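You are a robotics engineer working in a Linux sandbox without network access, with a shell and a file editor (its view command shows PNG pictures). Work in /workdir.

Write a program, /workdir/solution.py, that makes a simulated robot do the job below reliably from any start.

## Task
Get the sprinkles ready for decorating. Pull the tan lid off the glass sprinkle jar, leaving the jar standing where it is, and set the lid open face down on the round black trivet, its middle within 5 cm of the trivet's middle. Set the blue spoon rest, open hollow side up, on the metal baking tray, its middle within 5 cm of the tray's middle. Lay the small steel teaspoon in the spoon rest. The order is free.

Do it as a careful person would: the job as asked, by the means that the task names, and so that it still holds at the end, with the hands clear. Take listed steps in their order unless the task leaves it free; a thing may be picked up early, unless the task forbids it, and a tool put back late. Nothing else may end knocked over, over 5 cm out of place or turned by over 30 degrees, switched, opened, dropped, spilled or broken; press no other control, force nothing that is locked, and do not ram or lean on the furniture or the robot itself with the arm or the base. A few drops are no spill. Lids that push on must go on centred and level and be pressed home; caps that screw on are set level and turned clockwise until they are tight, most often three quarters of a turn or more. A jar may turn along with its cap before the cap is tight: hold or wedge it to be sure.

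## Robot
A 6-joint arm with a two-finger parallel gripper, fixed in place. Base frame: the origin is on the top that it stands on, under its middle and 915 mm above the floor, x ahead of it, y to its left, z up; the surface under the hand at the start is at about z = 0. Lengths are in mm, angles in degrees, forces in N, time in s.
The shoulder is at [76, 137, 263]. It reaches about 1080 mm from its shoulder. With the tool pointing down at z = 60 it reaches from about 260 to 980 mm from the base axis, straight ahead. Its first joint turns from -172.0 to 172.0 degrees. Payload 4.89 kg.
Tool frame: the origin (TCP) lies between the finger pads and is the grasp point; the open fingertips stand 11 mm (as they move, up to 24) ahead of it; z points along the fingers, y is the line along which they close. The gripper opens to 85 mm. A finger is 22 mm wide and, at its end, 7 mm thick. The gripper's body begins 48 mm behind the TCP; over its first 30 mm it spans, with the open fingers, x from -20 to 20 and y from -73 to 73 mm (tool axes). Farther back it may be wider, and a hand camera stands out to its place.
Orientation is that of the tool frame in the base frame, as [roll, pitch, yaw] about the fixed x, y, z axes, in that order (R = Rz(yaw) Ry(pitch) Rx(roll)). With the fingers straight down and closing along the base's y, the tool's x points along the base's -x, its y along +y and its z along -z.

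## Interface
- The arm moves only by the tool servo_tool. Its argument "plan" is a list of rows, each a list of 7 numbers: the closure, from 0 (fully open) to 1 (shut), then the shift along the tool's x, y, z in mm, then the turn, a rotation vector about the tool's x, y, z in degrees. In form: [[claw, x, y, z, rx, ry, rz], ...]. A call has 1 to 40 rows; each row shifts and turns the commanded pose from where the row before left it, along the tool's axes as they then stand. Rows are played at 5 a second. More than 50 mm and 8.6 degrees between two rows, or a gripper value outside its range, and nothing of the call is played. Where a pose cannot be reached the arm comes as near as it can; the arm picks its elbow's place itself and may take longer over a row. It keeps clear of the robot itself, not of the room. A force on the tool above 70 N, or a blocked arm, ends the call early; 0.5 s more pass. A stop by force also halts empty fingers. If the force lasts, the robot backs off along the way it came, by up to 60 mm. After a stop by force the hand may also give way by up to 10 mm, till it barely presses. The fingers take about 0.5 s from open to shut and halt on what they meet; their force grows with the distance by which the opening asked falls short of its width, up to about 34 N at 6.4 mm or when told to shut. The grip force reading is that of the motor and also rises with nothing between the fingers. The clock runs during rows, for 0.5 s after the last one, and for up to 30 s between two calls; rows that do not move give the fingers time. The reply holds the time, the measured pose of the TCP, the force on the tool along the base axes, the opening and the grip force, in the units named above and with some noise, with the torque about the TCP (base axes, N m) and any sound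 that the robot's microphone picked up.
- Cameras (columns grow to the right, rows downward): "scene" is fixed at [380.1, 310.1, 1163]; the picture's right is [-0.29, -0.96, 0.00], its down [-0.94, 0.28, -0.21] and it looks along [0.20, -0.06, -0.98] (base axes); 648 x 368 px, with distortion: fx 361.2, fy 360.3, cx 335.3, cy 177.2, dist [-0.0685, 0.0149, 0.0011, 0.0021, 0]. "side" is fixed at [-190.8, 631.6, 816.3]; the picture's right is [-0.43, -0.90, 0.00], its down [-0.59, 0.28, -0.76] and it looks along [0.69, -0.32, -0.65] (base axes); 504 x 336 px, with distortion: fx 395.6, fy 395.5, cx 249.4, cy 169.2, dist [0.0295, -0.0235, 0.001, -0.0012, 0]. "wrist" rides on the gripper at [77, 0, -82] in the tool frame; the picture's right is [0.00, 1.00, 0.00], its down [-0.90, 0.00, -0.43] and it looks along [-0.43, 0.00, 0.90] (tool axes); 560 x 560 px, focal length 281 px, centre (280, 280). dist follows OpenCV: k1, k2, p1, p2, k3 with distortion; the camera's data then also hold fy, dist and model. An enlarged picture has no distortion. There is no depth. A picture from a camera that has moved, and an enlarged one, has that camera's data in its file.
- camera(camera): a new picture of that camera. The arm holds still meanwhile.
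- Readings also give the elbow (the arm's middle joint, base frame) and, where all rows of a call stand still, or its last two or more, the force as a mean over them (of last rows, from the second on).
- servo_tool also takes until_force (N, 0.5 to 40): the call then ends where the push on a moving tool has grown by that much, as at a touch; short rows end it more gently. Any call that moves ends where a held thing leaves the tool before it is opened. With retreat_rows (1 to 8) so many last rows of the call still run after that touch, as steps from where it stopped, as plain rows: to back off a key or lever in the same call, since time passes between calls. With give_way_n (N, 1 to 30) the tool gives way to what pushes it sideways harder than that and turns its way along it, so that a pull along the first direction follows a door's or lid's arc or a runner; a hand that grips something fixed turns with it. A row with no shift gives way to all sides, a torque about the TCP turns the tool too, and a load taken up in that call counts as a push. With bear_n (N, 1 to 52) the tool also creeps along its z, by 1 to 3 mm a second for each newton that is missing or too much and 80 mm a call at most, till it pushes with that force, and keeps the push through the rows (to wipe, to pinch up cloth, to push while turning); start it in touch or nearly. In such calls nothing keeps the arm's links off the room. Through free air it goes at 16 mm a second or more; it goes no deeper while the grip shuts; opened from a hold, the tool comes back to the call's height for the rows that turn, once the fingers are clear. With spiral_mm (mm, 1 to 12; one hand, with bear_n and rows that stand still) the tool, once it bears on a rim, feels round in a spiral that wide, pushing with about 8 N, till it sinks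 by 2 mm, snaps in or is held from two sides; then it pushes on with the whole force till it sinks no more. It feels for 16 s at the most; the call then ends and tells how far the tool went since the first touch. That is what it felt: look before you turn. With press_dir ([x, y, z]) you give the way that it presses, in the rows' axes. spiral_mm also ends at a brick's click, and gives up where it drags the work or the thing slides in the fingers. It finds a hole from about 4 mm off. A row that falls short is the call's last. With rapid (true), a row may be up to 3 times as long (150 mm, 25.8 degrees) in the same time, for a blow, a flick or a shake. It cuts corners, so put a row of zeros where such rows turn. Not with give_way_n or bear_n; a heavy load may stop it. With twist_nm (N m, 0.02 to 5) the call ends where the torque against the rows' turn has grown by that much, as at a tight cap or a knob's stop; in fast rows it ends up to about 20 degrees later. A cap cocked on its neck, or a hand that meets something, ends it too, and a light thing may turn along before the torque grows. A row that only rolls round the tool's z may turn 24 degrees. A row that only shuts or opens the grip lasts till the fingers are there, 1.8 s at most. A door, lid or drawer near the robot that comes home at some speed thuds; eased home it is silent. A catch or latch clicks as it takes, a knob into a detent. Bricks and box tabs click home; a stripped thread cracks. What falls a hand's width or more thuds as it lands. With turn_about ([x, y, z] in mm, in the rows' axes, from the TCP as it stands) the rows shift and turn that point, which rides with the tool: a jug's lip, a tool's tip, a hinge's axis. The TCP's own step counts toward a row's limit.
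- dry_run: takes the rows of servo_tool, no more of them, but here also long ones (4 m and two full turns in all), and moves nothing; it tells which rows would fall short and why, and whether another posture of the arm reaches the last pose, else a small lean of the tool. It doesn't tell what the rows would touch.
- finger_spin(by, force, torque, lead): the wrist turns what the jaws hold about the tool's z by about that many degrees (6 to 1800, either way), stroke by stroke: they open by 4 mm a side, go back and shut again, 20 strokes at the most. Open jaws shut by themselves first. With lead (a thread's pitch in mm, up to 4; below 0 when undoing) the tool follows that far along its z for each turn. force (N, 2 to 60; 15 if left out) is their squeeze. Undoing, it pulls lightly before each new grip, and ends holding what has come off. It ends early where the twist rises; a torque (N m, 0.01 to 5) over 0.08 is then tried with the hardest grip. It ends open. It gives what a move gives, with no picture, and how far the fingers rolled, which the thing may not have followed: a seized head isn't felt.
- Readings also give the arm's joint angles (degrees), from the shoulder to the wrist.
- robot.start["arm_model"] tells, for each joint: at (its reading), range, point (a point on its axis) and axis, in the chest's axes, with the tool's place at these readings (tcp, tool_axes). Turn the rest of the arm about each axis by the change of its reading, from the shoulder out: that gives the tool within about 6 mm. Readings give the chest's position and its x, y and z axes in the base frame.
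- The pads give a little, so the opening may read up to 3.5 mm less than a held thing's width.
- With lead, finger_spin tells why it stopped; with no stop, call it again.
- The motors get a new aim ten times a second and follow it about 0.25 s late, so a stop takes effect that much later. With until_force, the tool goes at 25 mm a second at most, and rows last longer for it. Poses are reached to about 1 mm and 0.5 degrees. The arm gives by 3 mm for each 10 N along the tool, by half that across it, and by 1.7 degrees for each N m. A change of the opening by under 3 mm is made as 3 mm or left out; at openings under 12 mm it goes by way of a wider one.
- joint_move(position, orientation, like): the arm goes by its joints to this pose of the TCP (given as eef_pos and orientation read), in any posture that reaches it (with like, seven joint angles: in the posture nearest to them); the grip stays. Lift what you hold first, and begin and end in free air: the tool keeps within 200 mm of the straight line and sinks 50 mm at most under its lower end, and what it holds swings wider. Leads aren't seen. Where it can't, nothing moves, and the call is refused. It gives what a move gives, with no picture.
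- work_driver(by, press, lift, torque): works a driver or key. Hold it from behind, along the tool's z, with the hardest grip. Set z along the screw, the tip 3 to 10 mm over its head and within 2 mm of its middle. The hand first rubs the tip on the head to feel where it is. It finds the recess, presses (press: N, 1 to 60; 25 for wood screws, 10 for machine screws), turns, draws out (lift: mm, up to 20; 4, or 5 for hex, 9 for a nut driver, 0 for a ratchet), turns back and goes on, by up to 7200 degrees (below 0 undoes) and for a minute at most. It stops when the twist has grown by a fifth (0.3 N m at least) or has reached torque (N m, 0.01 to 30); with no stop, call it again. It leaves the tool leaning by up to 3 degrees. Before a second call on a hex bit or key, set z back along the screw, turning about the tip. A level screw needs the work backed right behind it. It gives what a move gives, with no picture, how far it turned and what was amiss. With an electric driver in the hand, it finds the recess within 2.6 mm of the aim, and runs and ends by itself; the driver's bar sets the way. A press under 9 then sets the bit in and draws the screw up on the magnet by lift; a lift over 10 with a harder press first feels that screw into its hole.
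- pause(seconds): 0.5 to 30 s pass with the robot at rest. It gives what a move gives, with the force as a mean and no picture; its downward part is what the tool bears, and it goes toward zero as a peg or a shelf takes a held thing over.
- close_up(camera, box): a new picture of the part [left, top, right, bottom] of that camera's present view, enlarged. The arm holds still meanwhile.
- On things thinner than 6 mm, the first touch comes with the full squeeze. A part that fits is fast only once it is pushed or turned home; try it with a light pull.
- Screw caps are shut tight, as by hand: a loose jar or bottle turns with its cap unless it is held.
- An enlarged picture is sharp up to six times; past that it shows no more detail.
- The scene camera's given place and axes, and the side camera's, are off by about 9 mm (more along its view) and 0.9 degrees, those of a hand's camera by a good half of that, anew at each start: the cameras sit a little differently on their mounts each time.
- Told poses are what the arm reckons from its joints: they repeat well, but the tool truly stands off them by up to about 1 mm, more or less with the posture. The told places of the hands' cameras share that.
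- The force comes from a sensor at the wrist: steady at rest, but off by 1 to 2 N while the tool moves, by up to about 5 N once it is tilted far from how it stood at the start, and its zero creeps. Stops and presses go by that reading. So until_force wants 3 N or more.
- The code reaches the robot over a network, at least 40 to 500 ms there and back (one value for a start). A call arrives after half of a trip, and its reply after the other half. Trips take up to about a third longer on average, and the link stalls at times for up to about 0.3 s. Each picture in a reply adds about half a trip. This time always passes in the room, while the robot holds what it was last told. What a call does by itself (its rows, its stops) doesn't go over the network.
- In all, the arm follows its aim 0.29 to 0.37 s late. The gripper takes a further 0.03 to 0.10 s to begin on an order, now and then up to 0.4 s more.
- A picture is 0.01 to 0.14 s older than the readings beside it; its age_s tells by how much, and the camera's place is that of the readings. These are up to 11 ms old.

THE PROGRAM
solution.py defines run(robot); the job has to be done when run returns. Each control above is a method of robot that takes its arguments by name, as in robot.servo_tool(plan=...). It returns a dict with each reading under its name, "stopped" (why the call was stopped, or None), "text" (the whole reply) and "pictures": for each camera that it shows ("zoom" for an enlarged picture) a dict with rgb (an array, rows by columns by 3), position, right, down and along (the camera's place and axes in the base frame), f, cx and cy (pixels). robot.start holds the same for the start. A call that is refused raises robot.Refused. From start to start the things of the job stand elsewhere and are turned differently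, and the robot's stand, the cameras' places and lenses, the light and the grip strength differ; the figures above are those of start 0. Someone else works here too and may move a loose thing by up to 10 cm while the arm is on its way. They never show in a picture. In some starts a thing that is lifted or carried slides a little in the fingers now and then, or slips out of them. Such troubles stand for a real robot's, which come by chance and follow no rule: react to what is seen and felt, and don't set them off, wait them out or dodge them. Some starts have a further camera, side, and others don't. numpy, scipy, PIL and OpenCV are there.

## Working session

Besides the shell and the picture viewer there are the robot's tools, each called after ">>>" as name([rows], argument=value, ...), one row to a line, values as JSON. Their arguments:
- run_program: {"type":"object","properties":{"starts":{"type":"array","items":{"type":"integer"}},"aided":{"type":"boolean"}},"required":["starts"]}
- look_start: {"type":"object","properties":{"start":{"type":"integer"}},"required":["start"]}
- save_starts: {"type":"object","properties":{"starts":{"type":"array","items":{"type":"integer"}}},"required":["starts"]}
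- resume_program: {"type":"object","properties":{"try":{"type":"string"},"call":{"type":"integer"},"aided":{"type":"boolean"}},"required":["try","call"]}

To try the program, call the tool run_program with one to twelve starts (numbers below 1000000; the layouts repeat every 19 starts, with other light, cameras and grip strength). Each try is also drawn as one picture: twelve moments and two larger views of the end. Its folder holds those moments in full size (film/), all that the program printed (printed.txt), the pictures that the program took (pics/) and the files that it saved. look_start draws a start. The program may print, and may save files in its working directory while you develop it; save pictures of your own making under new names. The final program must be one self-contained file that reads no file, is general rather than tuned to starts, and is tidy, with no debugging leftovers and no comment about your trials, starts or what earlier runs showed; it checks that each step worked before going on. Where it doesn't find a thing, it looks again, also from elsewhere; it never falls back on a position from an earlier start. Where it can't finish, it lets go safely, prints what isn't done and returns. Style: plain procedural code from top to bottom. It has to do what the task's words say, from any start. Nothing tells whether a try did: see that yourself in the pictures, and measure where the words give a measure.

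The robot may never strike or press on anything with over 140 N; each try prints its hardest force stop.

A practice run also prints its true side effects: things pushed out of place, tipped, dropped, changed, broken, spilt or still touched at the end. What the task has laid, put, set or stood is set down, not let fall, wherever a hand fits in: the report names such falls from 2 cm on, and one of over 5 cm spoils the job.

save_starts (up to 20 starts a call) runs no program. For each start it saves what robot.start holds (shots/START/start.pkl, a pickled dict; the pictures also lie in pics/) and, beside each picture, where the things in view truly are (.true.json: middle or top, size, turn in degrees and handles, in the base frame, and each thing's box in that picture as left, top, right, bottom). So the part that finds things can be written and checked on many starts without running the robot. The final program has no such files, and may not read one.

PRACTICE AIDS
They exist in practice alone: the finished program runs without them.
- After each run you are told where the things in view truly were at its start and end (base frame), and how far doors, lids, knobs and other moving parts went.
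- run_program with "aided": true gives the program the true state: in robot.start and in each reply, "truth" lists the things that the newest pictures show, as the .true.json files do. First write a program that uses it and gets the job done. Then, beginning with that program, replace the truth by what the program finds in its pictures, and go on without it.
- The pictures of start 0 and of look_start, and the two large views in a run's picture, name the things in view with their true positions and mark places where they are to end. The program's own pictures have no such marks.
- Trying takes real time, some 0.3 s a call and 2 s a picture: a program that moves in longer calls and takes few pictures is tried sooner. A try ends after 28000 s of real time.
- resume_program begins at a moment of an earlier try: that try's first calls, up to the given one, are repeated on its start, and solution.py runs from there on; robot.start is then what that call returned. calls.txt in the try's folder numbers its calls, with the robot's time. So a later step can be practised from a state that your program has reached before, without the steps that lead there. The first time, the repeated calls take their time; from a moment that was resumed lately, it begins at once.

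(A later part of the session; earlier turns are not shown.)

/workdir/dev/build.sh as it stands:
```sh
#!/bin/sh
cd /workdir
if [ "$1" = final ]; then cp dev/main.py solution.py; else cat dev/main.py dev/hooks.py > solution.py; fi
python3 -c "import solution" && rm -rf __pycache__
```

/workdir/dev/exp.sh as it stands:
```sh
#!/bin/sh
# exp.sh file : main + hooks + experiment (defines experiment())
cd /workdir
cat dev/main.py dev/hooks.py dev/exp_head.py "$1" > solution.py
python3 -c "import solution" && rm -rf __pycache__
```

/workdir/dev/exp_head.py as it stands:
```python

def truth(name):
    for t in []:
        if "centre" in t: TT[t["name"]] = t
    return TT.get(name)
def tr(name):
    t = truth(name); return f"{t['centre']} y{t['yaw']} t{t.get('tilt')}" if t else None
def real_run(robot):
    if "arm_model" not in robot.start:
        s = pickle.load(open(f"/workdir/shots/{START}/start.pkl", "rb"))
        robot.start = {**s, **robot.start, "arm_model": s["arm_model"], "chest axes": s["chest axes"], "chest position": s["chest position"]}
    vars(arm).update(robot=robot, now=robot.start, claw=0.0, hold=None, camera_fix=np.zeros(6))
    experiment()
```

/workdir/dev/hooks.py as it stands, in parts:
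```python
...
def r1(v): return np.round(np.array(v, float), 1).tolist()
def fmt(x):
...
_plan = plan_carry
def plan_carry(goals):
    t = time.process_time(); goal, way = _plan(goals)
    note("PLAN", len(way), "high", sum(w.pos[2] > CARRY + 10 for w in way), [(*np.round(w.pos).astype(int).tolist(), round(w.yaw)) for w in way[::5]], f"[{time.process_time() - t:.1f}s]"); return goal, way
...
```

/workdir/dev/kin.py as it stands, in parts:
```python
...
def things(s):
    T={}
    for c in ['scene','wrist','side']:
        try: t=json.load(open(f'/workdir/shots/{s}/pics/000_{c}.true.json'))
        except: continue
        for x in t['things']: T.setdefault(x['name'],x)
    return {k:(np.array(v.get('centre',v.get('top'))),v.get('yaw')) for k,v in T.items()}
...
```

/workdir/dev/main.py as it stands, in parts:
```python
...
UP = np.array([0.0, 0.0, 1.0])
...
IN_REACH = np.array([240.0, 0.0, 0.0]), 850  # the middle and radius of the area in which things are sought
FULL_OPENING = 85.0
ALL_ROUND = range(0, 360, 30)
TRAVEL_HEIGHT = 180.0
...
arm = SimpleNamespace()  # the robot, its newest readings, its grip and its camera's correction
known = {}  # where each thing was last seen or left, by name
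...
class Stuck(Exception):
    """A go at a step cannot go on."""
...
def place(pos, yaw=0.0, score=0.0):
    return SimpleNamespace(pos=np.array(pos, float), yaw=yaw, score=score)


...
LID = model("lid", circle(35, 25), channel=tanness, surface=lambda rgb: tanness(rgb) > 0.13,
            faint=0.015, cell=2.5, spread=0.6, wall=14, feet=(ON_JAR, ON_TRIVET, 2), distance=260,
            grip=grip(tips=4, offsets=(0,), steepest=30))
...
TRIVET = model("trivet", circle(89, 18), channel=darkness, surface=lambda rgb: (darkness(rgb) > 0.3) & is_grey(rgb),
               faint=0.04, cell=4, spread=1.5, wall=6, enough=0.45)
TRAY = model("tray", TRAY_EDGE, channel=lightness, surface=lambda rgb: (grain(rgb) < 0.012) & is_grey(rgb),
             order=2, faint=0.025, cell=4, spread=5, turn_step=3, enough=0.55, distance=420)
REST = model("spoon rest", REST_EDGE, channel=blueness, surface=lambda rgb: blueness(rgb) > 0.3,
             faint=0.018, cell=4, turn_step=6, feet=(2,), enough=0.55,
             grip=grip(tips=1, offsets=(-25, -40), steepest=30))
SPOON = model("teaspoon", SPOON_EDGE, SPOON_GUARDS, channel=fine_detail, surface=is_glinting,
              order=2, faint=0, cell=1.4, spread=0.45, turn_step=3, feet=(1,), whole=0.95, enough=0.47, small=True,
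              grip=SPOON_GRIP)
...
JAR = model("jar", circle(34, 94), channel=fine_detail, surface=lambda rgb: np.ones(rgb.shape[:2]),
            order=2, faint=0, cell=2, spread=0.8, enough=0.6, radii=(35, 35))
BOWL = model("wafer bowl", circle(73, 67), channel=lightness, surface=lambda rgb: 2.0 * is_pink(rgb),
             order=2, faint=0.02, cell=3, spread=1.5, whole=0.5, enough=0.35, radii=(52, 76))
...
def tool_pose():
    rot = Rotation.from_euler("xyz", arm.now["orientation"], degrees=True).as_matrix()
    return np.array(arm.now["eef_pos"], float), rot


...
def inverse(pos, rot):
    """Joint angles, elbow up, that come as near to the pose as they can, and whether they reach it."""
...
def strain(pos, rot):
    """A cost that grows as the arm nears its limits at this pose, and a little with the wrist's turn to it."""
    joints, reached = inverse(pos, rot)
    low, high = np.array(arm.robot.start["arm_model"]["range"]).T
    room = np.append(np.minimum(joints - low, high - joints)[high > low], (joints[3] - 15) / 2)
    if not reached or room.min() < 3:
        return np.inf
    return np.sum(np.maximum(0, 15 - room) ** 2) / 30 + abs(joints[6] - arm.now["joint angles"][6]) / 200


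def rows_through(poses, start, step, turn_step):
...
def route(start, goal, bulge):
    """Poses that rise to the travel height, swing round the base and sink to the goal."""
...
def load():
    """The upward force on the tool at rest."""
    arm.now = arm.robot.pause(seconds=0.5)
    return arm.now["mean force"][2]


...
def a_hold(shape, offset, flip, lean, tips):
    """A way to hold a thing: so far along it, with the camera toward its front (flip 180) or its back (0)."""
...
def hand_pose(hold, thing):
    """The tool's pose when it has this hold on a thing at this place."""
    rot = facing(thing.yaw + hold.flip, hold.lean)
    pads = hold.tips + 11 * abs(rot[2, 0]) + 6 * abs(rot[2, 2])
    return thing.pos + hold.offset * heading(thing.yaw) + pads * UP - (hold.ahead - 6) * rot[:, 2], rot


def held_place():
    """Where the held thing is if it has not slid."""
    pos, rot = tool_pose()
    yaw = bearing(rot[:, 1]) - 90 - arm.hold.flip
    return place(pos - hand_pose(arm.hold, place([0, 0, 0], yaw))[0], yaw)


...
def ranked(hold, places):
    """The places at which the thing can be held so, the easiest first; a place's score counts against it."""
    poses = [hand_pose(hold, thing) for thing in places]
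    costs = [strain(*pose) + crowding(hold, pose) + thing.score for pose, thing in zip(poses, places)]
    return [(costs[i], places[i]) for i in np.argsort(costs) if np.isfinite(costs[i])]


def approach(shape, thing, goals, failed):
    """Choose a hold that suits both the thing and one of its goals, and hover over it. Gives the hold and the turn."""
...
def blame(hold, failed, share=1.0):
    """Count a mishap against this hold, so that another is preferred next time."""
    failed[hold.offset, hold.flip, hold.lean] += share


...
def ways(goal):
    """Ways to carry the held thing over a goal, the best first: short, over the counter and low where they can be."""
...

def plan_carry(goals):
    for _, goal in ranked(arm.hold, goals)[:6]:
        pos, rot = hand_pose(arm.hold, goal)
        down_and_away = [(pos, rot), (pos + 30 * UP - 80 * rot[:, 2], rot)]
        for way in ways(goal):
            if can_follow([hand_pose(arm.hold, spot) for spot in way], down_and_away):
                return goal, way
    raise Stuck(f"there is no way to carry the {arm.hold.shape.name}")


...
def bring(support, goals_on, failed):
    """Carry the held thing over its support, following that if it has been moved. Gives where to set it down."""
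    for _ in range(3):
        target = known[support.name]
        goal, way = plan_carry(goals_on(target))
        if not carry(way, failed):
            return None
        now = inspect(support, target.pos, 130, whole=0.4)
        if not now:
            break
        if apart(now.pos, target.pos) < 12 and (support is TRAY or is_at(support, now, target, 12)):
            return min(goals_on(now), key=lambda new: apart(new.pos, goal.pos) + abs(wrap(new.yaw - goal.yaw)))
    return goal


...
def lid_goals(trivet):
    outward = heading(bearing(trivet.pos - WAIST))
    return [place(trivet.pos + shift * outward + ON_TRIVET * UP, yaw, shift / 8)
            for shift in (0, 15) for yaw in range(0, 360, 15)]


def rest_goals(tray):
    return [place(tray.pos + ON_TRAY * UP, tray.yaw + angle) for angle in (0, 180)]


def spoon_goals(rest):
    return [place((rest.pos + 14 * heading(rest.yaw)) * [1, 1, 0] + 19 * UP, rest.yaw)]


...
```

View /tmp/a.png

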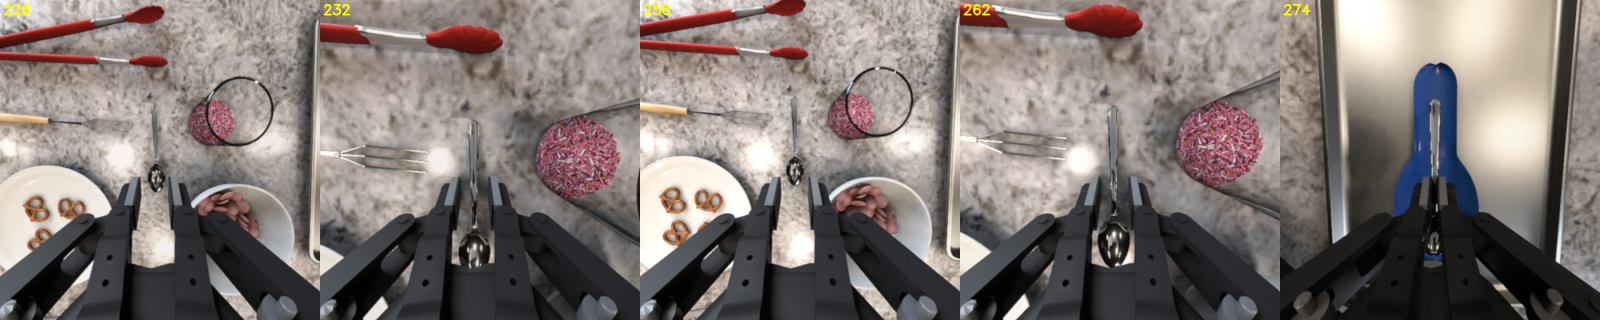

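>>> save_starts(starts=[387])

```text
shots/387: start.pkl, pics/000_scene.true.json, pics/000_wrist.true.json, pics/000_side.true.json
```

```bash
cd /workdir; cat > dev/e9.py <<'E'
START = 387
def experiment():
    arm.claw = 1.0
    known.update({JAR.name: place([492,-375,0]), BOWL.name: place([594,-255,0]), REST.name: place([289,-151,2], 227), TRAY.name: place([315,-147,0],47), TRIVET.name: place([537,272,0]), LID.name: place([537,272,19]), SPOON.name: place([580,-410,1],45)})
    print(arm.now["eef_pos"], arm.now["orientation"], arm.now["joint angles"])
    for off in (-12, 0):
        arm.hold = a_hold(SPOON, off, 0, -20, 1.5)
        print("held", fmt(held_place()))
        goal = spoon_goals(known[REST.name])[0]
        pos, rot = hand_pose(arm.hold, goal)
        print(off, "goal", r1(pos), "strain", strain(pos, rot), r1(inverse(pos, rot)[0]))
        for way in ways(goal):
            poses = [hand_pose(arm.hold, s) for s in way]
            samples = poses[:-2:len(poses) // 16 + 1] + poses[-2:] + [(pos, rot), (pos + 30 * UP - 80 * rot[:, 2], rot)]
            r = arm.robot.dry_run(plan=rows_through(samples, tool_pose(), 4000, 180))
            print("  ", len(samples), r["text"][:230])
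    for flip in (0, 180):
        for lean in (0, -10, -20, -30, -40):
            h = a_hold(SPOON, -12, flip, lean, 1.5)
            pos, rot = hand_pose(h, goal)
            poses = route(tool_pose(), (pos, rot), 0)
            samples = poses[:-2:len(poses) // 16 + 1] + poses[-2:]
            r = arm.robot.dry_run(plan=rows_through(samples, tool_pose(), 4000, 180))
            print(flip, lean, r1(pos), "strain %.1f" % strain(pos, rot), r1(inverse(pos, rot)[0]), len(samples), r["text"][:150])
E
dev/exp.sh dev/e9.py
```

```text
(no output)
```

>>> resume_program(try="041_start387", call=196)

```text
start 387: the program ran to its end; ended at 361 s after 20 calls; force stops 0; side effects: teaspoon is still touched; picture: runs/043_start387/film.png
truly, at the start (base frame, mm): sprinkle jar middle [491.0, -379.0, 47.0], turned -65.0 degrees; lid middle [491.0, -379.0, 97.0], turned -65.0 degrees; trivet top [537.0, 272.0, 18.0], turned -49.0 degrees; spoon rest middle [231.0, 214.0, 14.0], turned -51.0 degrees; baking sheet top [315.0, -145.0, 4.0], turned 47.0 degrees; teaspoon middle [580.0, -410.0, 7.0], turned 45.0 degrees; tongs middle [544.0, -608.0, 15.0], turned 138.0 degrees; dipping fork middle [654.0, -548.0, 6.0], turned 129.0 degrees
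truly, at the end (base frame, mm): sprinkle jar middle [492.0, -375.0, 47.0], turned -65.0 degrees; lid middle [536.0, 270.0, 31.0], turned 10.0 degrees; trivet top [537.0, 272.0, 18.0], turned -50.0 degrees; spoon rest middle [290.0, -151.0, 18.0], turned -132.0 degrees; baking sheet top [315.0, -145.0, 4.0], turned 47.0 degrees; teaspoon middle [580.0, -410.0, 7.0], turned 45.0 degrees; wafer bowl middle [594.0, -255.0, 34.0], turned 45.0 degrees; plain pretzel middle [743.0, -442.0, 10.0], turned 120.0 degrees; dipping fork middle [654.0, -548.0, 6.0], turned 129.0 degrees; tongs middle [544.0, -608.0, 15.0], turned 138.0 degrees; plain pretzel middle [781.0, -403.0, 10.0], turned -65.0 degrees; pretzel plate middle [781.0, -442.0, 10.0], turned 45.0 degrees; plain pretzel middle [781.0, -481.0, 10.0], turned 65.0 degrees; plain pretzel middle [818.0, -442.0, 10.0], turned -175.0 degrees; baking tray middle [315.0, -145.0, 9.0], turned 47.0 degrees; plain pretzel middle [801.0, -32.0, 28.0], turned -25.0 degrees
6.8] strain 4.402314796596468 [-83.9, 9.5, 0.0, 159.6, 155.7, 75.0, 47.3]
   17 would fall short: row 16 (row 16: the arm would meet the robot's body; short by 15.0 mm and 0.0 degrees; another posture of the arm reaches the last pose)
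   16 would fall short: row 15 (row 15: the arm would meet the robot's body; short by 14.0 mm and 0.0 degrees; another posture of the arm reaches the last pose)
   17 would fall short: row 16 (row 16: the arm would meet the robot's body; short by 15.0 mm and 0.0 degrees; another posture of the arm reaches the last pose)
   18 would fall short: row 17 (row 17: the arm would meet the robot's body; short by 15.0 mm and 0.0 degrees; another posture of the arm reaches the last pose)
   16 would fall short: row 15 (row 15: the arm would meet the robot's body; short by 15.0 mm and 0.0 degrees; another posture of the arm reaches the last pose)
0 0 [287.6, -152.5, 44.5] strain 5.3 [-63.1, 13.5, 0.0, 160.7, 174.2, 90.0, 69.9] 14 would fall short: row 14 (row 14: the arm would meet the robot's body; short by 28.0 mm and 0.0 degrees; no clear posture reaches the last pose from h
0 -10 [285.5, -154.7, 46.0] strain inf [-73.0, 10.6, 0.0, 161.0, 166.6, 81.4, 59.6] 14 would fall short: row 14 (row 14: the arm would meet the robot's body; short by 40.0 mm and 0.0 degrees; no clear posture reaches the last pose from h
0 -20 [283.4, -157.0, 46.8] strain 4.7 [-81.7, 9.7, 0.0, 160.0, 156.9, 74.5, 49.5] 14 would fall short: row 14 (row 14: the arm would meet the robot's body; short by 26.0 mm and 0.0 degrees; no clear posture reaches the last pose from h
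0 -30 [281.5, -159.0, 46.8] strain 3.2 [-88.9, 11.4, 0.0, 157.7, 146.7, 69.6, 40.0] 14 every row is in reach
0 -40 [279.7, -160.9, 46.0] strain 1.6 [-94.3, 15.7, 0.0, 154.5, 136.9, 66.3, 31.5] 14 every row is in reach
180 0 [287.6, -152.5, 44.5] strain 4.7 [-63.1, 13.5, 0.0, 160.7, 174.2, 90.0, -110.1] 12 would fall short: row 12 (row 12: the arm would meet the robot's body; short by 28.0 mm and 0.0 degrees; no clear posture reaches the last pose from h
180 -10 [289.8, -150.2, 46.0] strain 3.5 [-52.9, 16.1, 0.0, 159.1, 177.0, 99.9, -100.1] 12 every row is in reach
180 -20 [291.8, -148.0, 46.8] strain 1.9 [-43.3, 19.3, 0.0, 156.5, 175.9, 110.0, -90.3] 12 every row is in reach
180 -30 [293.8, -145.9, 46.8] strain 0.6 [-34.9, 22.8, 0.0, 153.2, 171.3, 119.7, -80.7] 12 every row is in reach
180 -40 [295.5, -144.0, 46.0] strain 0.1 [-28.1, 26.5, 0.0, 149.4, 163.7, 128.4, -70.8] 12 every row is in reach
```

```bash
cd /workdir; cp dev/main.py dev/main_v6.py; python3 - <<'E'
p='dev/main.py'; s=open(p).read()
def rep(a,b,n=1):
    global s
    assert s.count(a)==n,(a,s.count(a))
    s=s.replace(a,b)
rep('''    low, high = np.array(arm.robot.start["arm_model"]["range"]).T
''','''    low, high = np.array(arm.robot.start["arm_model"]["range"], float).T
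    high[3] -= 2.5  # with its elbow fully folded the arm meets its own base
''')
rep('''def plan_carry(goals):
''','''def plan_carry(goals, failed):
''')
rep('''                return goal, way
    raise Stuck(''','''                return goal, way
    blame(arm.hold, failed)
    raise Stuck(''')
rep('plan_carry(goals_on(target))','plan_carry(goals_on(target), failed)')
open(p,'w').write(s)
p='dev/hooks.py'; s=open(p).read()
rep('def plan_carry(goals):','def plan_carry(goals, failed):'); rep('_plan(goals)','_plan(goals, failed)')
open(p,'w').write(s)
E
cat dev/kin.py | head -30; cat > dev/t_holds.py <<'E'
import sys,pickle,importlib; sys.path.insert(0,'dev')
import numpy as np
from types import SimpleNamespace as NS
from kin import load,things
from collections import Counter
for s in range(19):
  T=things(s); T2=things(s+114) if s<6 else things(s+95)
  T={**T2,**T}
  out=[]
  for mod in ('main_v6','main'):
    M=importlib.import_module(mod); st=load(s)
    vars(M.arm).update(robot=NS(start=st),now=st,claw=0,hold=None,camera_fix=np.zeros(6)); M.known.clear()
    try:
        P=lambda n,z: M.place([*T[n][0][:2],z],T[n][1])
        jar,triv,tray,rest=P('sprinkle jar',0),P('trivet',0),P('baking sheet',0),P('spoon rest',2)
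    except KeyError as e: print(s,'no',e); break
    M.known['jar']=jar
    if 'wafer bowl' in T: M.known['wafer bowl']=P('wafer bowl',0)
    got=[]
    def travel(goal,then=()): return True
    M.travel=travel; M.set_opening=lambda w: None
    line=''
    def one(shape,thing,goals):
        try: h,yaw=M.approach(shape,thing,goals,Counter())
        except M.Stuck: return 'STUCK',None
        g=M.ranked(h,goals)[0][1]
        e=[M.inverse(*M.hand_pose(h,t))[0][3] for t in (M.place(thing.pos,yaw),g)]
        return '(%3d,%3d,%3d) e%3.0f/%3.0f '%(h.offset,h.flip,h.lean,*e),g
    a,_=one(M.LID,M.place([*jar.pos[:2],85]),M.lid_goals(triv)); line+=a
    a,g=one(M.REST,rest,M.rest_goals(tray)); line+=a
    if 'teaspoon' in T and g: a,_=one(M.SPOON,P('teaspoon',1),M.spoon_goals(g)); line+=a
    out.append(line)
  if out: print('%2d'%s,out[0]); print('  ',out[1]) if out[0]!=out[1] else None
print(st['arm_model']['range'])
E
python3 dev/t_holds.py
```

```text
import numpy as np, pickle, json
from scipy.spatial.transform import Rotation as Rot
def load(s): return pickle.load(open(f'/workdir/shots/{s}/start.pkl','rb'))
def things(s):
    T={}
    for c in ['scene','wrist','side']:
        try: t=json.load(open(f'/workdir/shots/{s}/pics/000_{c}.true.json'))
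        except: continue
        for x in t['things']: T.setdefault(x['name'],x)
    return {k:(np.array(v.get('centre',v.get('top'))),v.get('yaw')) for k,v in T.items()}
def down(yaw, lean=0.0):
    return (Rot.from_euler("z", yaw, degrees=True) * Rot.from_euler("y", 180 - lean, degrees=True)).as_matrix()
def fk(m,q):
    R=np.eye(3);t=np.zeros(3);ax=[];pt=[]
    for a,p,d in zip(m['axis'],m['point'],np.radians(np.array(q)-m['at'])):
        a=np.array(a);p=np.array(p)
        ax.append(R@a);pt.append(R@p+t)
        Q=cv2.Rodrigues(a*d)[0]
        t=t+R@(p-Q@p);R=R@Q
    return R@m['tcp']+t+[0,0,263.1],R@np.array(m['tool_axes']).T,np.array(ax),np.array(pt)+[0,0,263.1]
import cv2
def ik(m,p,R,q):
    q=np.array(q,float)
    for i in range(60):
        p0,R0,ax,pt=fk(m,q)
        e=np.r_[p-p0,300*Rot.from_matrix(R@R0.T).as_rotvec()]
        if np.linalg.norm(e)<0.5: return q
        J=np.hstack([np.cross(ax,p0-pt),300*ax]).T
        d=np.degrees(np.linalg.solve(J.T@J+25*np.eye(7),J.T@e))
        q+=d*min(1,20/np.abs(d).max())
 0 (  0,180,-10) e 45/150 (-25,180,  0) e 82/ 89 (-12,180,  0) e 42/ 94 
 1 (  0,180,-20) e 79/150 (-25,180,  0) e138/141 (-12,180,-30) e 98/125 
 2 (  0,180,-20) e 61/154 (-25,  0,  0) e 90/106 (-12,  0,  0) e 49/101 
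   (  0,180,-30) e 55/148 (-25,  0,  0) e 90/106 (-12,  0,  0) e 49/101 
 3 (  0,180,  0) e 53/147 (-25,180,  0) e 82/100 (-12,180,  0) e 49/ 96 
 4 (  0,180,  0) e 84/153 (-25,180,  0) e139/153 (-12,180,-40) e 94/137 
   (  0,180,-10) e 74/146 (-25,180,  0) e139/153 (-12,180,-40) e 94/137 
 5 (  0,180,-30) e 52/152 (-25,180,  0) e138/ 82 (-12,180,  0) e 49/ 87 
 6 (  0,180,-10) e 45/152 (-25,180,  0) e106/ 97 (-12,180,  0) e 42/102 
 7 (  0,180,  0) e110/116 (-25,180,-20) e154/151 (  0,  0,-20) e 93/158 
   (  0,180,  0) e110/116 (-25,180,-30) e150/147 (  0,  0,-20) e 93/158 
 8 (  0,180,-30) e 49/150 (-25,180,  0) e124/ 93 (-12,180,  0) e 35/ 98 
   (  0,180,-30) e 49/149 (-25,180,  0) e124/ 93 (-12,180,  0) e 35/ 98 
 9 (  0,180,  0) e 39/155 (-25,180,  0) e149/ 76 (-12,180,  0) e 35/ 78 
   (  0,180,-10) e 45/148 (-25,180,  0) e149/ 76 (-12,180,  0) e 35/ 78 
10 (  0,180,-20) e 48/153 (-25,180,  0) e127/102 (-12,180,  0) e 63/106 
   (  0,180,-30) e 52/146 (-25,180,  0) e127/102 (-12,180,  0) e 63/106 
11 (  0,180,-20) e 48/150 (-25,180,  0) e109/ 97 (-12,180,  0) e 60/102 
   (  0,180,-20) e 48/148 (-25,180,  0) e109/ 97 (-12,180,  0) e 60/102 
12 (  0,180,  0) e 50/152 (-25,180,  0) e112/102 (-12,180,  0) e 49/107 
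13 (  0,180,-10) e 44/153 (-25,180,  0) e143/101 (-12,180,  0) e 40/105 
   (  0,180,-20) e 46/147 (-25,180,  0) e143/101 (-12,180,  0) e 40/105 
14 (  0,180,-10) e 44/150 (-25,180,  0) e 98/ 97 (-12,180,  0) e 74/102 
   (  0,180,-10) e 44/149 (-25,180,  0) e 98/ 97 (-12,180,  0) e 74/102 
15 (  0,180,-30) e 45/150 (-25,180,  0) e137/111 ( 10,180,  0) e 66/119 
16 (  0,180,-20) e 45/136 (-25,180,  0) e142/ 78 (-12,180,  0) e 35/ 84 
17 (  0,180,-20) e 45/154 (-25,180,  0) e125/104 (-12,180,  0) e 49/109 
   (  0,180,-30) e 50/147 (-25,180,  0) e125/104 (-12,180,  0) e 49/109 
18 (  0,180,-20) e 46/152 (-25,180,  0) e 97/ 97 (-12,180,  0) e 70/102 
   (  0,180,-20) e 46/151 (-25,180,  0) e 97/ 97 (-12,180,  0) e 70/102 
[[-170.0, 170.0], [-95.0, 112.0], [0.0, 0.0], [2.0, 164.0], [-66.0, 273.0], [-170.0, 170.0], [-175.0, 175.0]]
```

```bash
cd /workdir; python3 - <<'E'
p='dev/main.py'; s=open(p).read()
def rep(a,b,n=1):
    global s
    assert s.count(a)==n,(a,s.count(a))
    s=s.replace(a,b)
rep('''    low, high = np.array(arm.robot.start["arm_model"]["range"], float).T
    high[3] -= 2.5  # with its elbow fully folded the arm meets its own base
''','''    low, high = np.array(arm.robot.start["arm_model"]["range"]).T
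''')
rep('''    if not reached or room.min() < 3:
''','''    if not reached or room.min() < 3 or joints[3] > FOLDED:
''')
rep('''FULL_OPENING = 85.0
''','''FOLDED = 158.0  # the elbow's angle past which the arm meets its own base
FULL_OPENING = 85.0
''')
open(p,'w').write(s)
E
python3 dev/t_holds.py | head -30; diff dev/main_v6.py dev/main.py; dev/build.sh final; cmp dev/main.py solution.py && echo final
```

```text
 0 (  0,180,-10) e 45/150 (-25,180,  0) e 82/ 89 (-12,180,  0) e 42/ 94 
 1 (  0,180,-20) e 79/150 (-25,180,  0) e138/141 (-12,180,-30) e 98/125 
 2 (  0,180,-20) e 61/154 (-25,  0,  0) e 90/106 (-12,  0,  0) e 49/101 
 3 (  0,180,  0) e 53/147 (-25,180,  0) e 82/100 (-12,180,  0) e 49/ 96 
 4 (  0,180,  0) e 84/153 (-25,180,  0) e139/153 (-12,180,-40) e 94/137 
 5 (  0,180,-30) e 52/152 (-25,180,  0) e138/ 82 (-12,180,  0) e 49/ 87 
 6 (  0,180,-10) e 45/152 (-25,180,  0) e106/ 97 (-12,180,  0) e 42/102 
 7 (  0,180,  0) e110/116 (-25,180,-20) e154/151 (  0,  0,-20) e 93/158 
   (  0,180,  0) e110/116 (-25,180,-20) e154/151 (-12,  0,-30) e 91/157 
 8 (  0,180,-30) e 49/150 (-25,180,  0) e124/ 93 (-12,180,  0) e 35/ 98 
 9 (  0,180,  0) e 39/155 (-25,180,  0) e149/ 76 (-12,180,  0) e 35/ 78 
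10 (  0,180,-20) e 48/153 (-25,180,  0) e127/102 (-12,180,  0) e 63/106 
11 (  0,180,-20) e 48/150 (-25,180,  0) e109/ 97 (-12,180,  0) e 60/102 
12 (  0,180,  0) e 50/152 (-25,180,  0) e112/102 (-12,180,  0) e 49/107 
13 (  0,180,-10) e 44/153 (-25,180,  0) e143/101 (-12,180,  0) e 40/105 
14 (  0,180,-10) e 44/150 (-25,180,  0) e 98/ 97 (-12,180,  0) e 74/102 
15 (  0,180,-30) e 45/150 (-25,180,  0) e137/111 ( 10,180,  0) e 66/119 
16 (  0,180,-20) e 45/136 (-25,180,  0) e142/ 78 (-12,180,  0) e 35/ 84 
17 (  0,180,-20) e 45/154 (-25,180,  0) e125/104 (-12,180,  0) e 49/109 
18 (  0,180,-20) e 46/152 (-25,180,  0) e 97/ 97 (-12,180,  0) e 70/102 
[[-170.0, 170.0], [-95.0, 112.0], [0.0, 0.0], [2.0, 164.0], [-66.0, 273.0], [-170.0, 170.0], [-175.0, 175.0]]
19a20
> FOLDED = 158.0  # the elbow's angle past which the arm meets its own base
473c474
<     if not reached or room.min() < 3:
---
>     if not reached or room.min() < 3 or joints[3] > FOLDED:
935c936
< def plan_carry(goals):
---
> def plan_carry(goals, failed):
941a943
>     blame(arm.hold, failed)
978c980
<         goal, way = plan_carry(goals_on(target))
---
>         goal, way = plan_carry(goals_on(target), failed)
final
```

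```bash
cd /workdir; cmp dev/main.py solution.py && echo "solution.py is the clean build"; grep -n "FOLDED\|plan_carry" solution.py; ls runs | tail -3
```

```text
solution.py is the clean build
20:FOLDED = 158.0  # the elbow's angle past which the arm meets its own base
474:    if not reached or room.min() < 3 or joints[3] > FOLDED:
936:def plan_carry(goals, failed):
980:        goal, way = plan_carry(goals_on(target), failed)
041_start390
041_start391
043_start387
```

>>> run_program(starts=[392,393,394,395,396,397,398,406,425,400,403,408], aided=false)

```text
start 392: the program ran to its end; ended at 242 s after 175 calls; force stops 0; side effects: none; picture: runs/044_start392/film.png
truly, at the start (base frame, mm): sprinkle jar middle [865.0, -260.0, 47.0], turned 26.0 degrees; lid middle [865.0, -260.0, 97.0], turned 26.0 degrees; trivet top [384.0, -42.0, 18.0], turned -45.0 degrees; spoon rest middle [374.0, -503.0, 14.0], turned -18.0 degrees; baking sheet top [589.0, -295.0, 4.0], turned 129.0 degrees; teaspoon middle [905.0, 14.0, 7.0], turned 135.0 degrees; baking tray middle [589.0, -295.0, 9.0], turned 129.0 degrees
truly, at the end (base frame, mm): sprinkle jar middle [868.0, -258.0, 47.0], turned 26.0 degrees; lid middle [382.0, -41.0, 31.0], turned 26.0 degrees; trivet top [384.0, -42.0, 18.0], turned -45.0 degrees; spoon rest middle [587.0, -286.0, 18.0], turned 127.0 degrees; baking sheet top [589.0, -295.0, 4.0], turned 129.0 degrees; teaspoon middle [581.0, -275.0, 22.0], turned 128.0 degrees; baking tray middle [589.0, -295.0, 9.0], turned 129.0 degrees; trivet middle [384.0, -42.0, 9.0], turned -45.0 degrees; wafer bowl middle [750.0, 28.0, 34.0], turned 135.0 degrees
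Done.

start 393: the program ran to its end; ended at 234 s after 216 calls; force stops 0; side effects: none; picture: runs/044_start393/film.png
truly, at the start (base frame, mm): sprinkle jar middle [706.0, 544.0, 47.0], turned -112.0 degrees; lid middle [706.0, 544.0, 97.0], turned -112.0 degrees; trivet top [194.0, 241.0, 18.0], turned -130.0 degrees; spoon rest middle [452.0, 29.0, 14.0], turned -59.0 degrees; baking sheet top [580.0, 325.0, 4.0], turned -178.0 degrees; teaspoon middle [580.0, 700.0, 7.0], turned -180.0 degrees; baking tray middle [580.0, 325.0, 9.0], turned -178.0 degrees; trivet middle [194.0, 241.0, 9.0], turned -130.0 degrees
truly, at the end (base frame, mm): sprinkle jar middle [700.0, 541.0, 47.0], turned -113.0 degrees; lid middle [194.0, 240.0, 31.0], turned -176.0 degrees; trivet top [194.0, 241.0, 18.0], turned -130.0 degrees; spoon rest middle [574.0, 328.0, 18.0], turned 1.0 degrees; baking sheet top [580.0, 325.0, 4.0], turned -178.0 degrees; teaspoon middle [589.0, 328.0, 22.0], turned 0.0 degrees; baking tray middle [580.0, 325.0, 9.0], turned -178.0 degrees; wafer bowl middle [460.0, 600.0, 34.0], turned -180.0 degrees
Done.

start 394: the program ran to its end; ended at 208 s after 167 calls; force stops 0; side effects: none; picture: runs/044_start394/film.png
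truly, at the start (base frame, mm): sprinkle jar middle [887.0, -196.0, 47.0], turned -15.0 degrees; lid middle [887.0, -196.0, 97.0], turned -15.0 degrees; trivet top [347.0, -78.0, 18.0], turned 140.0 degrees; spoon rest middle [459.0, -528.0, 14.0], turned -114.0 degrees; baking sheet top [640.0, -251.0, 4.0], turned 137.0 degrees; teaspoon middle [829.0, -86.0, 7.0], turned 26.0 degrees
truly, at the end (base frame, mm): sprinkle jar middle [884.0, -197.0, 47.0], turned -14.0 degrees; lid middle [348.0, -80.0, 31.0], turned -119.0 degrees; trivet top [347.0, -78.0, 18.0], turned 140.0 degrees; spoon rest middle [635.0, -246.0, 18.0], turned 136.0 degrees; baking sheet top [640.0, -251.0, 4.0], turned 137.0 degrees; teaspoon middle [626.0, -238.0, 22.0], turned 136.0 degrees; baking tray middle [640.0, -251.0, 9.0], turned 137.0 degrees; wafer bowl middle [750.0, 28.0, 34.0], turned 135.0 degrees; trivet middle [347.0, -78.0, 9.0], turned 140.0 degrees
Done.

start 395: the program ran to its end; ended at 202 s after 169 calls; force stops 0; side effects: none; picture: runs/044_start395/film.png
truly, at the start (base frame, mm): sprinkle jar middle [841.0, -4.0, 47.0], turned -14.0 degrees; lid middle [841.0, -4.0, 97.0], turned -14.0 degrees; trivet top [231.0, 102.0, 18.0], turned 149.0 degrees; spoon rest middle [328.0, -352.0, 14.0], turned -20.0 degrees; baking sheet top [579.0, -194.0, 4.0], turned 152.0 degrees; teaspoon middle [856.0, 112.0, 7.0], turned 140.0 degrees; wafer bowl middle [679.0, 170.0, 34.0], turned 135.0 degrees; baking tray middle [579.0, -194.0, 9.0], turned 152.0 degrees; trivet middle [231.0, 102.0, 9.0], turned 149.0 degrees; plain pretzel middle [434.0, 345.0, 31.0], turned 137.0 degrees; plain pretzel middle [427.0, 351.0, 35.0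], turned 23.0 degrees; plain pretzel middle [418.0, 352.0, 39.0], turned 150.0 degrees; plain pretzel middle [435.0, 345.0, 18.0], turned -8.0 degrees; plain pretzel middle [433.0, 343.0, 9.0], turned 155.0 degrees; plain pretzel middle [461.0, 385.0, 40.0], turned -111.0 degrees; plain pretzel middle [456.0, 377.0, 28.0], turned 65.0 degrees
truly, at the end (base frame, mm): sprinkle jar middle [843.0, -4.0, 47.0], turned -14.0 degrees; lid middle [229.0, 102.0, 31.0], turned 61.0 degrees; trivet top [231.0, 102.0, 18.0], turned 149.0 degrees; spoon rest middle [586.0, -193.0, 18.0], turned 151.0 degrees; baking sheet top [579.0, -194.0, 4.0], turned 152.0 degrees; teaspoon middle [573.0, -188.0, 23.0], turned 146.0 degrees; baking tray middle [579.0, -194.0, 9.0], turned 152.0 degrees; wafer bowl middle [679.0, 170.0, 34.0], turned 135.0 degrees
Done.

start 396: the program ran to its end; ended at 340 s after 234 calls; force stops 0; side effects: none; picture: runs/044_start396/film.png
truly, at the start (base frame, mm): sprinkle jar middle [969.0, -197.0, 47.0], turned -153.0 degrees; lid middle [969.0, -197.0, 97.0], turned -153.0 degrees; trivet top [419.0, 22.0, 18.0], turned -105.0 degrees; spoon rest middle [318.0, -320.0, 14.0], turned -22.0 degrees; baking sheet top [733.0, -267.0, 4.0], turned 140.0 degrees; teaspoon middle [940.0, 49.0, 7.0], turned 135.0 degrees; trivet middle [419.0, 22.0, 9.0], turned -105.0 degrees; baking tray middle [733.0, -267.0, 9.0], turned 140.0 degrees
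truly, at the end (base frame, mm): sprinkle jar middle [969.0, -202.0, 47.0], turned -152.0 degrees; lid middle [419.0, 21.0, 31.0], turned -92.0 degrees; trivet top [419.0, 22.0, 18.0], turned -105.0 degrees; spoon rest middle [750.0, -254.0, 18.0], turned 137.0 degrees; baking sheet top [748.0, -256.0, 4.0], turned 137.0 degrees; teaspoon middle [739.0, -246.0, 23.0], turned 135.0 degrees; baking tray middle [748.0, -256.0, 9.0], turned 137.0 degrees; wafer bowl middle [785.0, 64.0, 34.0], turned 135.0 degrees
truly, parts that move: first island drawer slides from 0 (shut) to 420 (open) mm: 0 at the start, 0 to 0 on the way, 0 at the end
a move was stopped: stopped in row 4: the held thing left the tool; the commanded pose is now the measured one
Done.

start 397: the program ran to its end; ended at 202 s after 168 calls; force stops 0; side effects: none; picture: runs/044_start397/film.png
truly, at the start (base frame, mm): sprinkle jar middle [974.0, -202.0, 47.0], turned 27.0 degrees; lid middle [974.0, -202.0, 97.0], turned 27.0 degrees; trivet top [273.0, -59.0, 18.0], turned -115.0 degrees; spoon rest middle [298.0, -409.0, 14.0], turned 90.0 degrees; baking sheet top [596.0, -250.0, 4.0], turned -30.0 degrees; teaspoon middle [905.0, 14.0, 7.0], turned 135.0 degrees; wafer bowl middle [750.0, 28.0, 34.0], turned 135.0 degrees; baking tray middle [596.0, -250.0, 9.0], turned -30.0 degrees; plain pretzel middle [505.0, 204.0, 31.0], turned 137.0 degrees; plain pretzel middle [489.0, 210.0, 39.0], turned 150.0 degrees; plain pretzel middle [498.0, 210.0, 35.0], turned 23.0 degrees; plain pretzel middle [506.0, 204.0, 18.0], turned -8.0 degrees; trivet middle [273.0, -59.0, 9.0], turned -115.0 degrees; plain pretzel middle [513.0, 213.0, 23.0], turned -107.0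 degrees; pretzel bag middle [475.0, 244.0, 49.0]; plain pretzel middle [504.0, 201.0, 9.0], turned 155.0 degrees
truly, at the end (base frame, mm): sprinkle jar middle [970.0, -205.0, 47.0], turned 28.0 degrees; lid middle [273.0, -60.0, 31.0], turned -123.0 degrees; trivet top [273.0, -59.0, 18.0], turned -115.0 degrees; spoon rest middle [601.0, -249.0, 18.0], turned 151.0 degrees; baking sheet top [596.0, -250.0, 4.0], turned -30.0 degrees; teaspoon middle [591.0, -242.0, 22.0], turned 151.0 degrees; baking tray middle [596.0, -250.0, 9.0], turned -30.0 degrees; wafer bowl middle [750.0, 28.0, 34.0], turned 135.0 degrees; trivet middle [273.0, -59.0, 9.0], turned -115.0 degrees
truly, parts that move: first island drawer slides from 0 (shut) to 420 (open) mm: 0 at the start, 0 to 0 on the way, 0 at the end
Done.

start 398: the program ran to its end; ended at 343 s after 232 calls; force stops 0; side effects: none; picture: runs/044_start398/film.png
truly, at the start (base frame, mm): sprinkle jar middle [954.0, -190.0, 47.0], turned 57.0 degrees; lid middle [954.0, -190.0, 97.0], turned 57.0 degrees; trivet top [279.0, -91.0, 18.0], turned -74.0 degrees; spoon rest middle [521.0, -432.0, 14.0], turned 138.0 degrees; baking sheet top [640.0, -251.0, 4.0], turned 137.0 degrees; teaspoon middle [830.0, -126.0, 7.0], turned 78.0 degrees; plain pretzel middle [489.0, 210.0, 39.0], turned 150.0 degrees; trivet middle [279.0, -91.0, 9.0], turned -74.0 degrees; plain pretzel middle [498.0, 210.0, 35.0], turned 23.0 degrees; plain pretzel middle [505.0, 204.0, 31.0], turned 137.0 degrees; pretzel bag middle [475.0, 244.0, 49.0]; plain pretzel middle [506.0, 204.0, 18.0], turned -8.0 degrees; plain pretzel middle [467.0, 233.0, 32.0], turned -147.0 degrees; plain pretzel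 middle [513.0, 213.0, 23.0], turned -107.0 degrees; plain pretzel middle [504.0, 201.0, 9.0], turned 155.0 degrees; plain pretzel middle [430.0, 249.0, 37.0], turned -112.0 degrees
truly, at the end (base frame, mm): sprinkle jar middle [954.0, -192.0, 47.0], turned 58.0 degrees; lid middle [279.0, -92.0, 31.0], turned -178.0 degrees; trivet top [279.0, -91.0, 18.0], turned -74.0 degrees; spoon rest middle [645.0, -252.0, 18.0], turned 137.0 degrees; baking sheet top [640.0, -251.0, 4.0], turned 137.0 degrees; teaspoon middle [637.0, -244.0, 22.0], turned 136.0 degrees; baking tray middle [640.0, -251.0, 9.0], turned 137.0 degrees; wafer bowl middle [750.0, 28.0, 34.0], turned 135.0 degrees
truly, parts that move: first island drawer slides from 0 (shut) to 420 (open) mm: 0 at the start, 0 to 0 on the way, 0 at the end
a move was stopped: stopped in row 4: the held thing left the tool; the commanded pose is now the measured one
a move was stopped: stopped in row 7: the held thing left the tool; the commanded pose is now the measured one
Done.

start 406: the program ran to its end; ended at 212 s after 163 calls; force stops 0; side effects: none; picture: runs/044_start406/film.png
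truly, at the start (base frame, mm): sprinkle jar middle [491.0, -379.0, 47.0], turned -65.0 degrees; lid middle [491.0, -379.0, 97.0], turned -65.0 degrees; trivet top [537.0, 272.0, 18.0], turned -49.0 degrees; spoon rest middle [231.0, 214.0, 14.0], turned -51.0 degrees; baking sheet top [315.0, -145.0, 4.0], turned 47.0 degrees; teaspoon middle [580.0, -410.0, 7.0], turned 45.0 degrees; wafer bowl middle [594.0, -255.0, 34.0], turned 45.0 degrees; baking tray middle [315.0, -145.0, 9.0], turned 47.0 degrees; tongs middle [544.0, -608.0, 15.0], turned 138.0 degrees
truly, at the end (base frame, mm): sprinkle jar middle [493.0, -376.0, 47.0], turned -65.0 degrees; lid middle [536.0, 270.0, 31.0], turned 11.0 degrees; trivet top [537.0, 272.0, 18.0], turned -49.0 degrees; spoon rest middle [311.0, -156.0, 18.0], turned -132.0 degrees; baking sheet top [315.0, -145.0, 4.0], turned 47.0 degrees; teaspoon middle [300.0, -163.0, 22.0], turned -134.0 degrees; baking tray middle [315.0, -145.0, 9.0], turned 47.0 degrees; wafer bowl middle [594.0, -255.0, 34.0], turned 45.0 degrees
Done.

start 425: the program ran to its end; ended at 223 s after 160 calls; force stops 0; side effects: none; picture: runs/044_start425/film.png
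truly, at the start (base frame, mm): sprinkle jar middle [491.0, -379.0, 47.0], turned -66.0 degrees; lid middle [491.0, -379.0, 97.0], turned -66.0 degrees; trivet top [537.0, 271.0, 18.0], turned -50.0 degrees; spoon rest middle [231.0, 214.0, 14.0], turned -51.0 degrees; baking sheet top [315.0, -145.0, 4.0], turned 47.0 degrees; teaspoon middle [580.0, -410.0, 7.0], turned 45.0 degrees; baking tray middle [315.0, -145.0, 9.0], turned 47.0 degrees; wafer bowl middle [594.0, -255.0, 34.0], turned 45.0 degrees; plain pretzel middle [769.0, -10.0, 31.0], turned 47.0 degrees; plain pretzel middle [776.0, 6.0, 39.0], turned 60.0 degrees; plain pretzel middle [776.0, -3.0, 35.0], turned -67.0 degrees; plain pretzel middle [769.0, -11.0, 18.0], turned -98.0 degrees; plain pretzel middle [778.0, -19.0, 23.0], turned 163.0 degrees
truly, at the end (base frame, mm): sprinkle jar middle [487.0, -383.0, 47.0], turned -65.0 degrees; lid middle [536.0, 269.0, 31.0], turned 10.0 degrees; trivet top [537.0, 271.0, 18.0], turned -50.0 degrees; spoon rest middle [321.0, -141.0, 18.0], turned -134.0 degrees; baking sheet top [315.0, -145.0, 4.0], turned 47.0 degrees; teaspoon middle [309.0, -150.0, 22.0], turned -134.0 degrees; baking tray middle [315.0, -145.0, 9.0], turned 47.0 degrees; wafer bowl middle [594.0, -255.0, 34.0], turned 45.0 degrees
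Done.

start 400: the program ran to its end; ended at 287 s after 304 calls; force stops 0; side effects: none; picture: runs/044_start400/film.png
truly, at the start (base frame, mm): sprinkle jar middle [720.0, 57.0, 47.0], turned -87.0 degrees; lid middle [720.0, 57.0, 97.0], turned -87.0 degrees; trivet top [129.0, 234.0, 18.0], turned 102.0 degrees; spoon rest middle [330.0, -287.0, 14.0], turned 101.0 degrees; baking sheet top [440.0, -11.0, 4.0], turned 135.0 degrees; teaspoon middle [759.0, 128.0, 7.0], turned -45.0 degrees; wafer bowl middle [608.0, 240.0, 34.0], turned 135.0 degrees; baking tray middle [440.0, -11.0, 9.0], turned 135.0 degrees; plain pretzel middle [363.0, 416.0, 31.0], turned 137.0 degrees; plain pretzel middle [357.0, 422.0, 35.0], turned 23.0 degrees; plain pretzel middle [347.0, 422.0, 39.0], turned 150.0 degrees; plain pretzel middle [365.0, 416.0, 18.0], turned -8.0 degrees; plain pretzel middle [372.0, 425.0, 23.0], turned -107.0 degrees; plain pretzel middle [362.0, 413.0, 9.0], turned 155.0 degrees; plain pretzel middle [390.0, 456.0, 40.0], turned -111.0 degrees; plain pretzel middle [385.0, 447.0, 28.0], turned 65.0 degrees
truly, at the end (base frame, mm): sprinkle jar middle [720.0, 53.0, 47.0], turned -87.0 degrees; lid middle [127.0, 233.0, 31.0], turned -27.0 degrees; trivet top [129.0, 234.0, 18.0], turned 102.0 degrees; spoon rest middle [437.0, -6.0, 18.0], turned 134.0 degrees; baking sheet top [440.0, -11.0, 4.0], turned 135.0 degrees; teaspoon middle [425.0, 5.0, 23.0], turned 135.0 degrees; baking tray middle [440.0, -11.0, 9.0], turned 135.0 degrees; wafer bowl middle [606.0, 243.0, 34.0], turned 136.0 degrees; trivet middle [129.0, 234.0, 9.0], turned 102.0 degrees
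a move was stopped: stopped in row 6: the held thing left the tool; the commanded pose is now the measured one
Done.

start 403: the program ran to its end; ended at 321 s after 280 calls; force stops 0; side effects: none; picture: runs/044_start403/film.png
truly, at the start (base frame, mm): sprinkle jar middle [766.0, 105.0, 47.0], turned -123.0 degrees; lid middle [766.0, 105.0, 97.0], turned -123.0 degrees; trivet top [12.0, 316.0, 19.0], turned -13.0 degrees; spoon rest middle [324.0, -322.0, 14.0], turned -118.0 degrees; baking sheet top [365.0, 66.0, 4.0], turned 123.0 degrees; teaspoon middle [588.0, 427.0, 7.0], turned -39.0 degrees; baking tray middle [365.0, 66.0, 9.0], turned 123.0 degrees
truly, at the end (base frame, mm): sprinkle jar middle [766.0, 106.0, 47.0], turned -123.0 degrees; lid middle [11.0, 316.0, 32.0], turned -48.0 degrees; trivet top [12.0, 316.0, 19.0], turned -13.0 degrees; spoon rest middle [364.0, 56.0, 18.0], turned 124.0 degrees; baking sheet top [365.0, 66.0, 4.0], turned 123.0 degrees; teaspoon middle [360.0, 68.0, 22.0], turned 125.0 degrees; baking tray middle [365.0, 66.0, 9.0], turned 123.0 degrees; wafer bowl middle [537.0, 311.0, 34.0], turned 135.0 degrees
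Done.

start 408: the program ran to its end; ended at 232 s after 161 calls; force stops 0; side effects: none; picture: runs/044_start408/film.png
truly, at the start (base frame, mm): sprinkle jar middle [931.0, -94.0, 47.0], turned 103.0 degrees; lid middle [931.0, -94.0, 97.0], turned 103.0 degrees; trivet top [335.0, 139.0, 19.0], turned -52.0 degrees; spoon rest middle [293.0, -262.0, 14.0], turned -128.0 degrees; baking sheet top [742.0, -309.0, 4.0], turned -129.0 degrees; teaspoon middle [940.0, 49.0, 7.0], turned 135.0 degrees
truly, at the end (base frame, mm): sprinkle jar middle [933.0, -90.0, 47.0], turned 103.0 degrees; lid middle [335.0, 140.0, 32.0], turned 118.0 degrees; trivet top [335.0, 139.0, 19.0], turned -52.0 degrees; spoon rest middle [746.0, -308.0, 18.0], turned -129.0 degrees; baking sheet top [742.0, -309.0, 4.0], turned -129.0 degrees; teaspoon middle [736.0, -317.0, 22.0], turned -129.0 degrees; baking tray middle [742.0, -309.0, 9.0], turned -129.0 degrees; wafer bowl middle [785.0, 64.0, 34.0], turned 135.0 degrees
Done.
```

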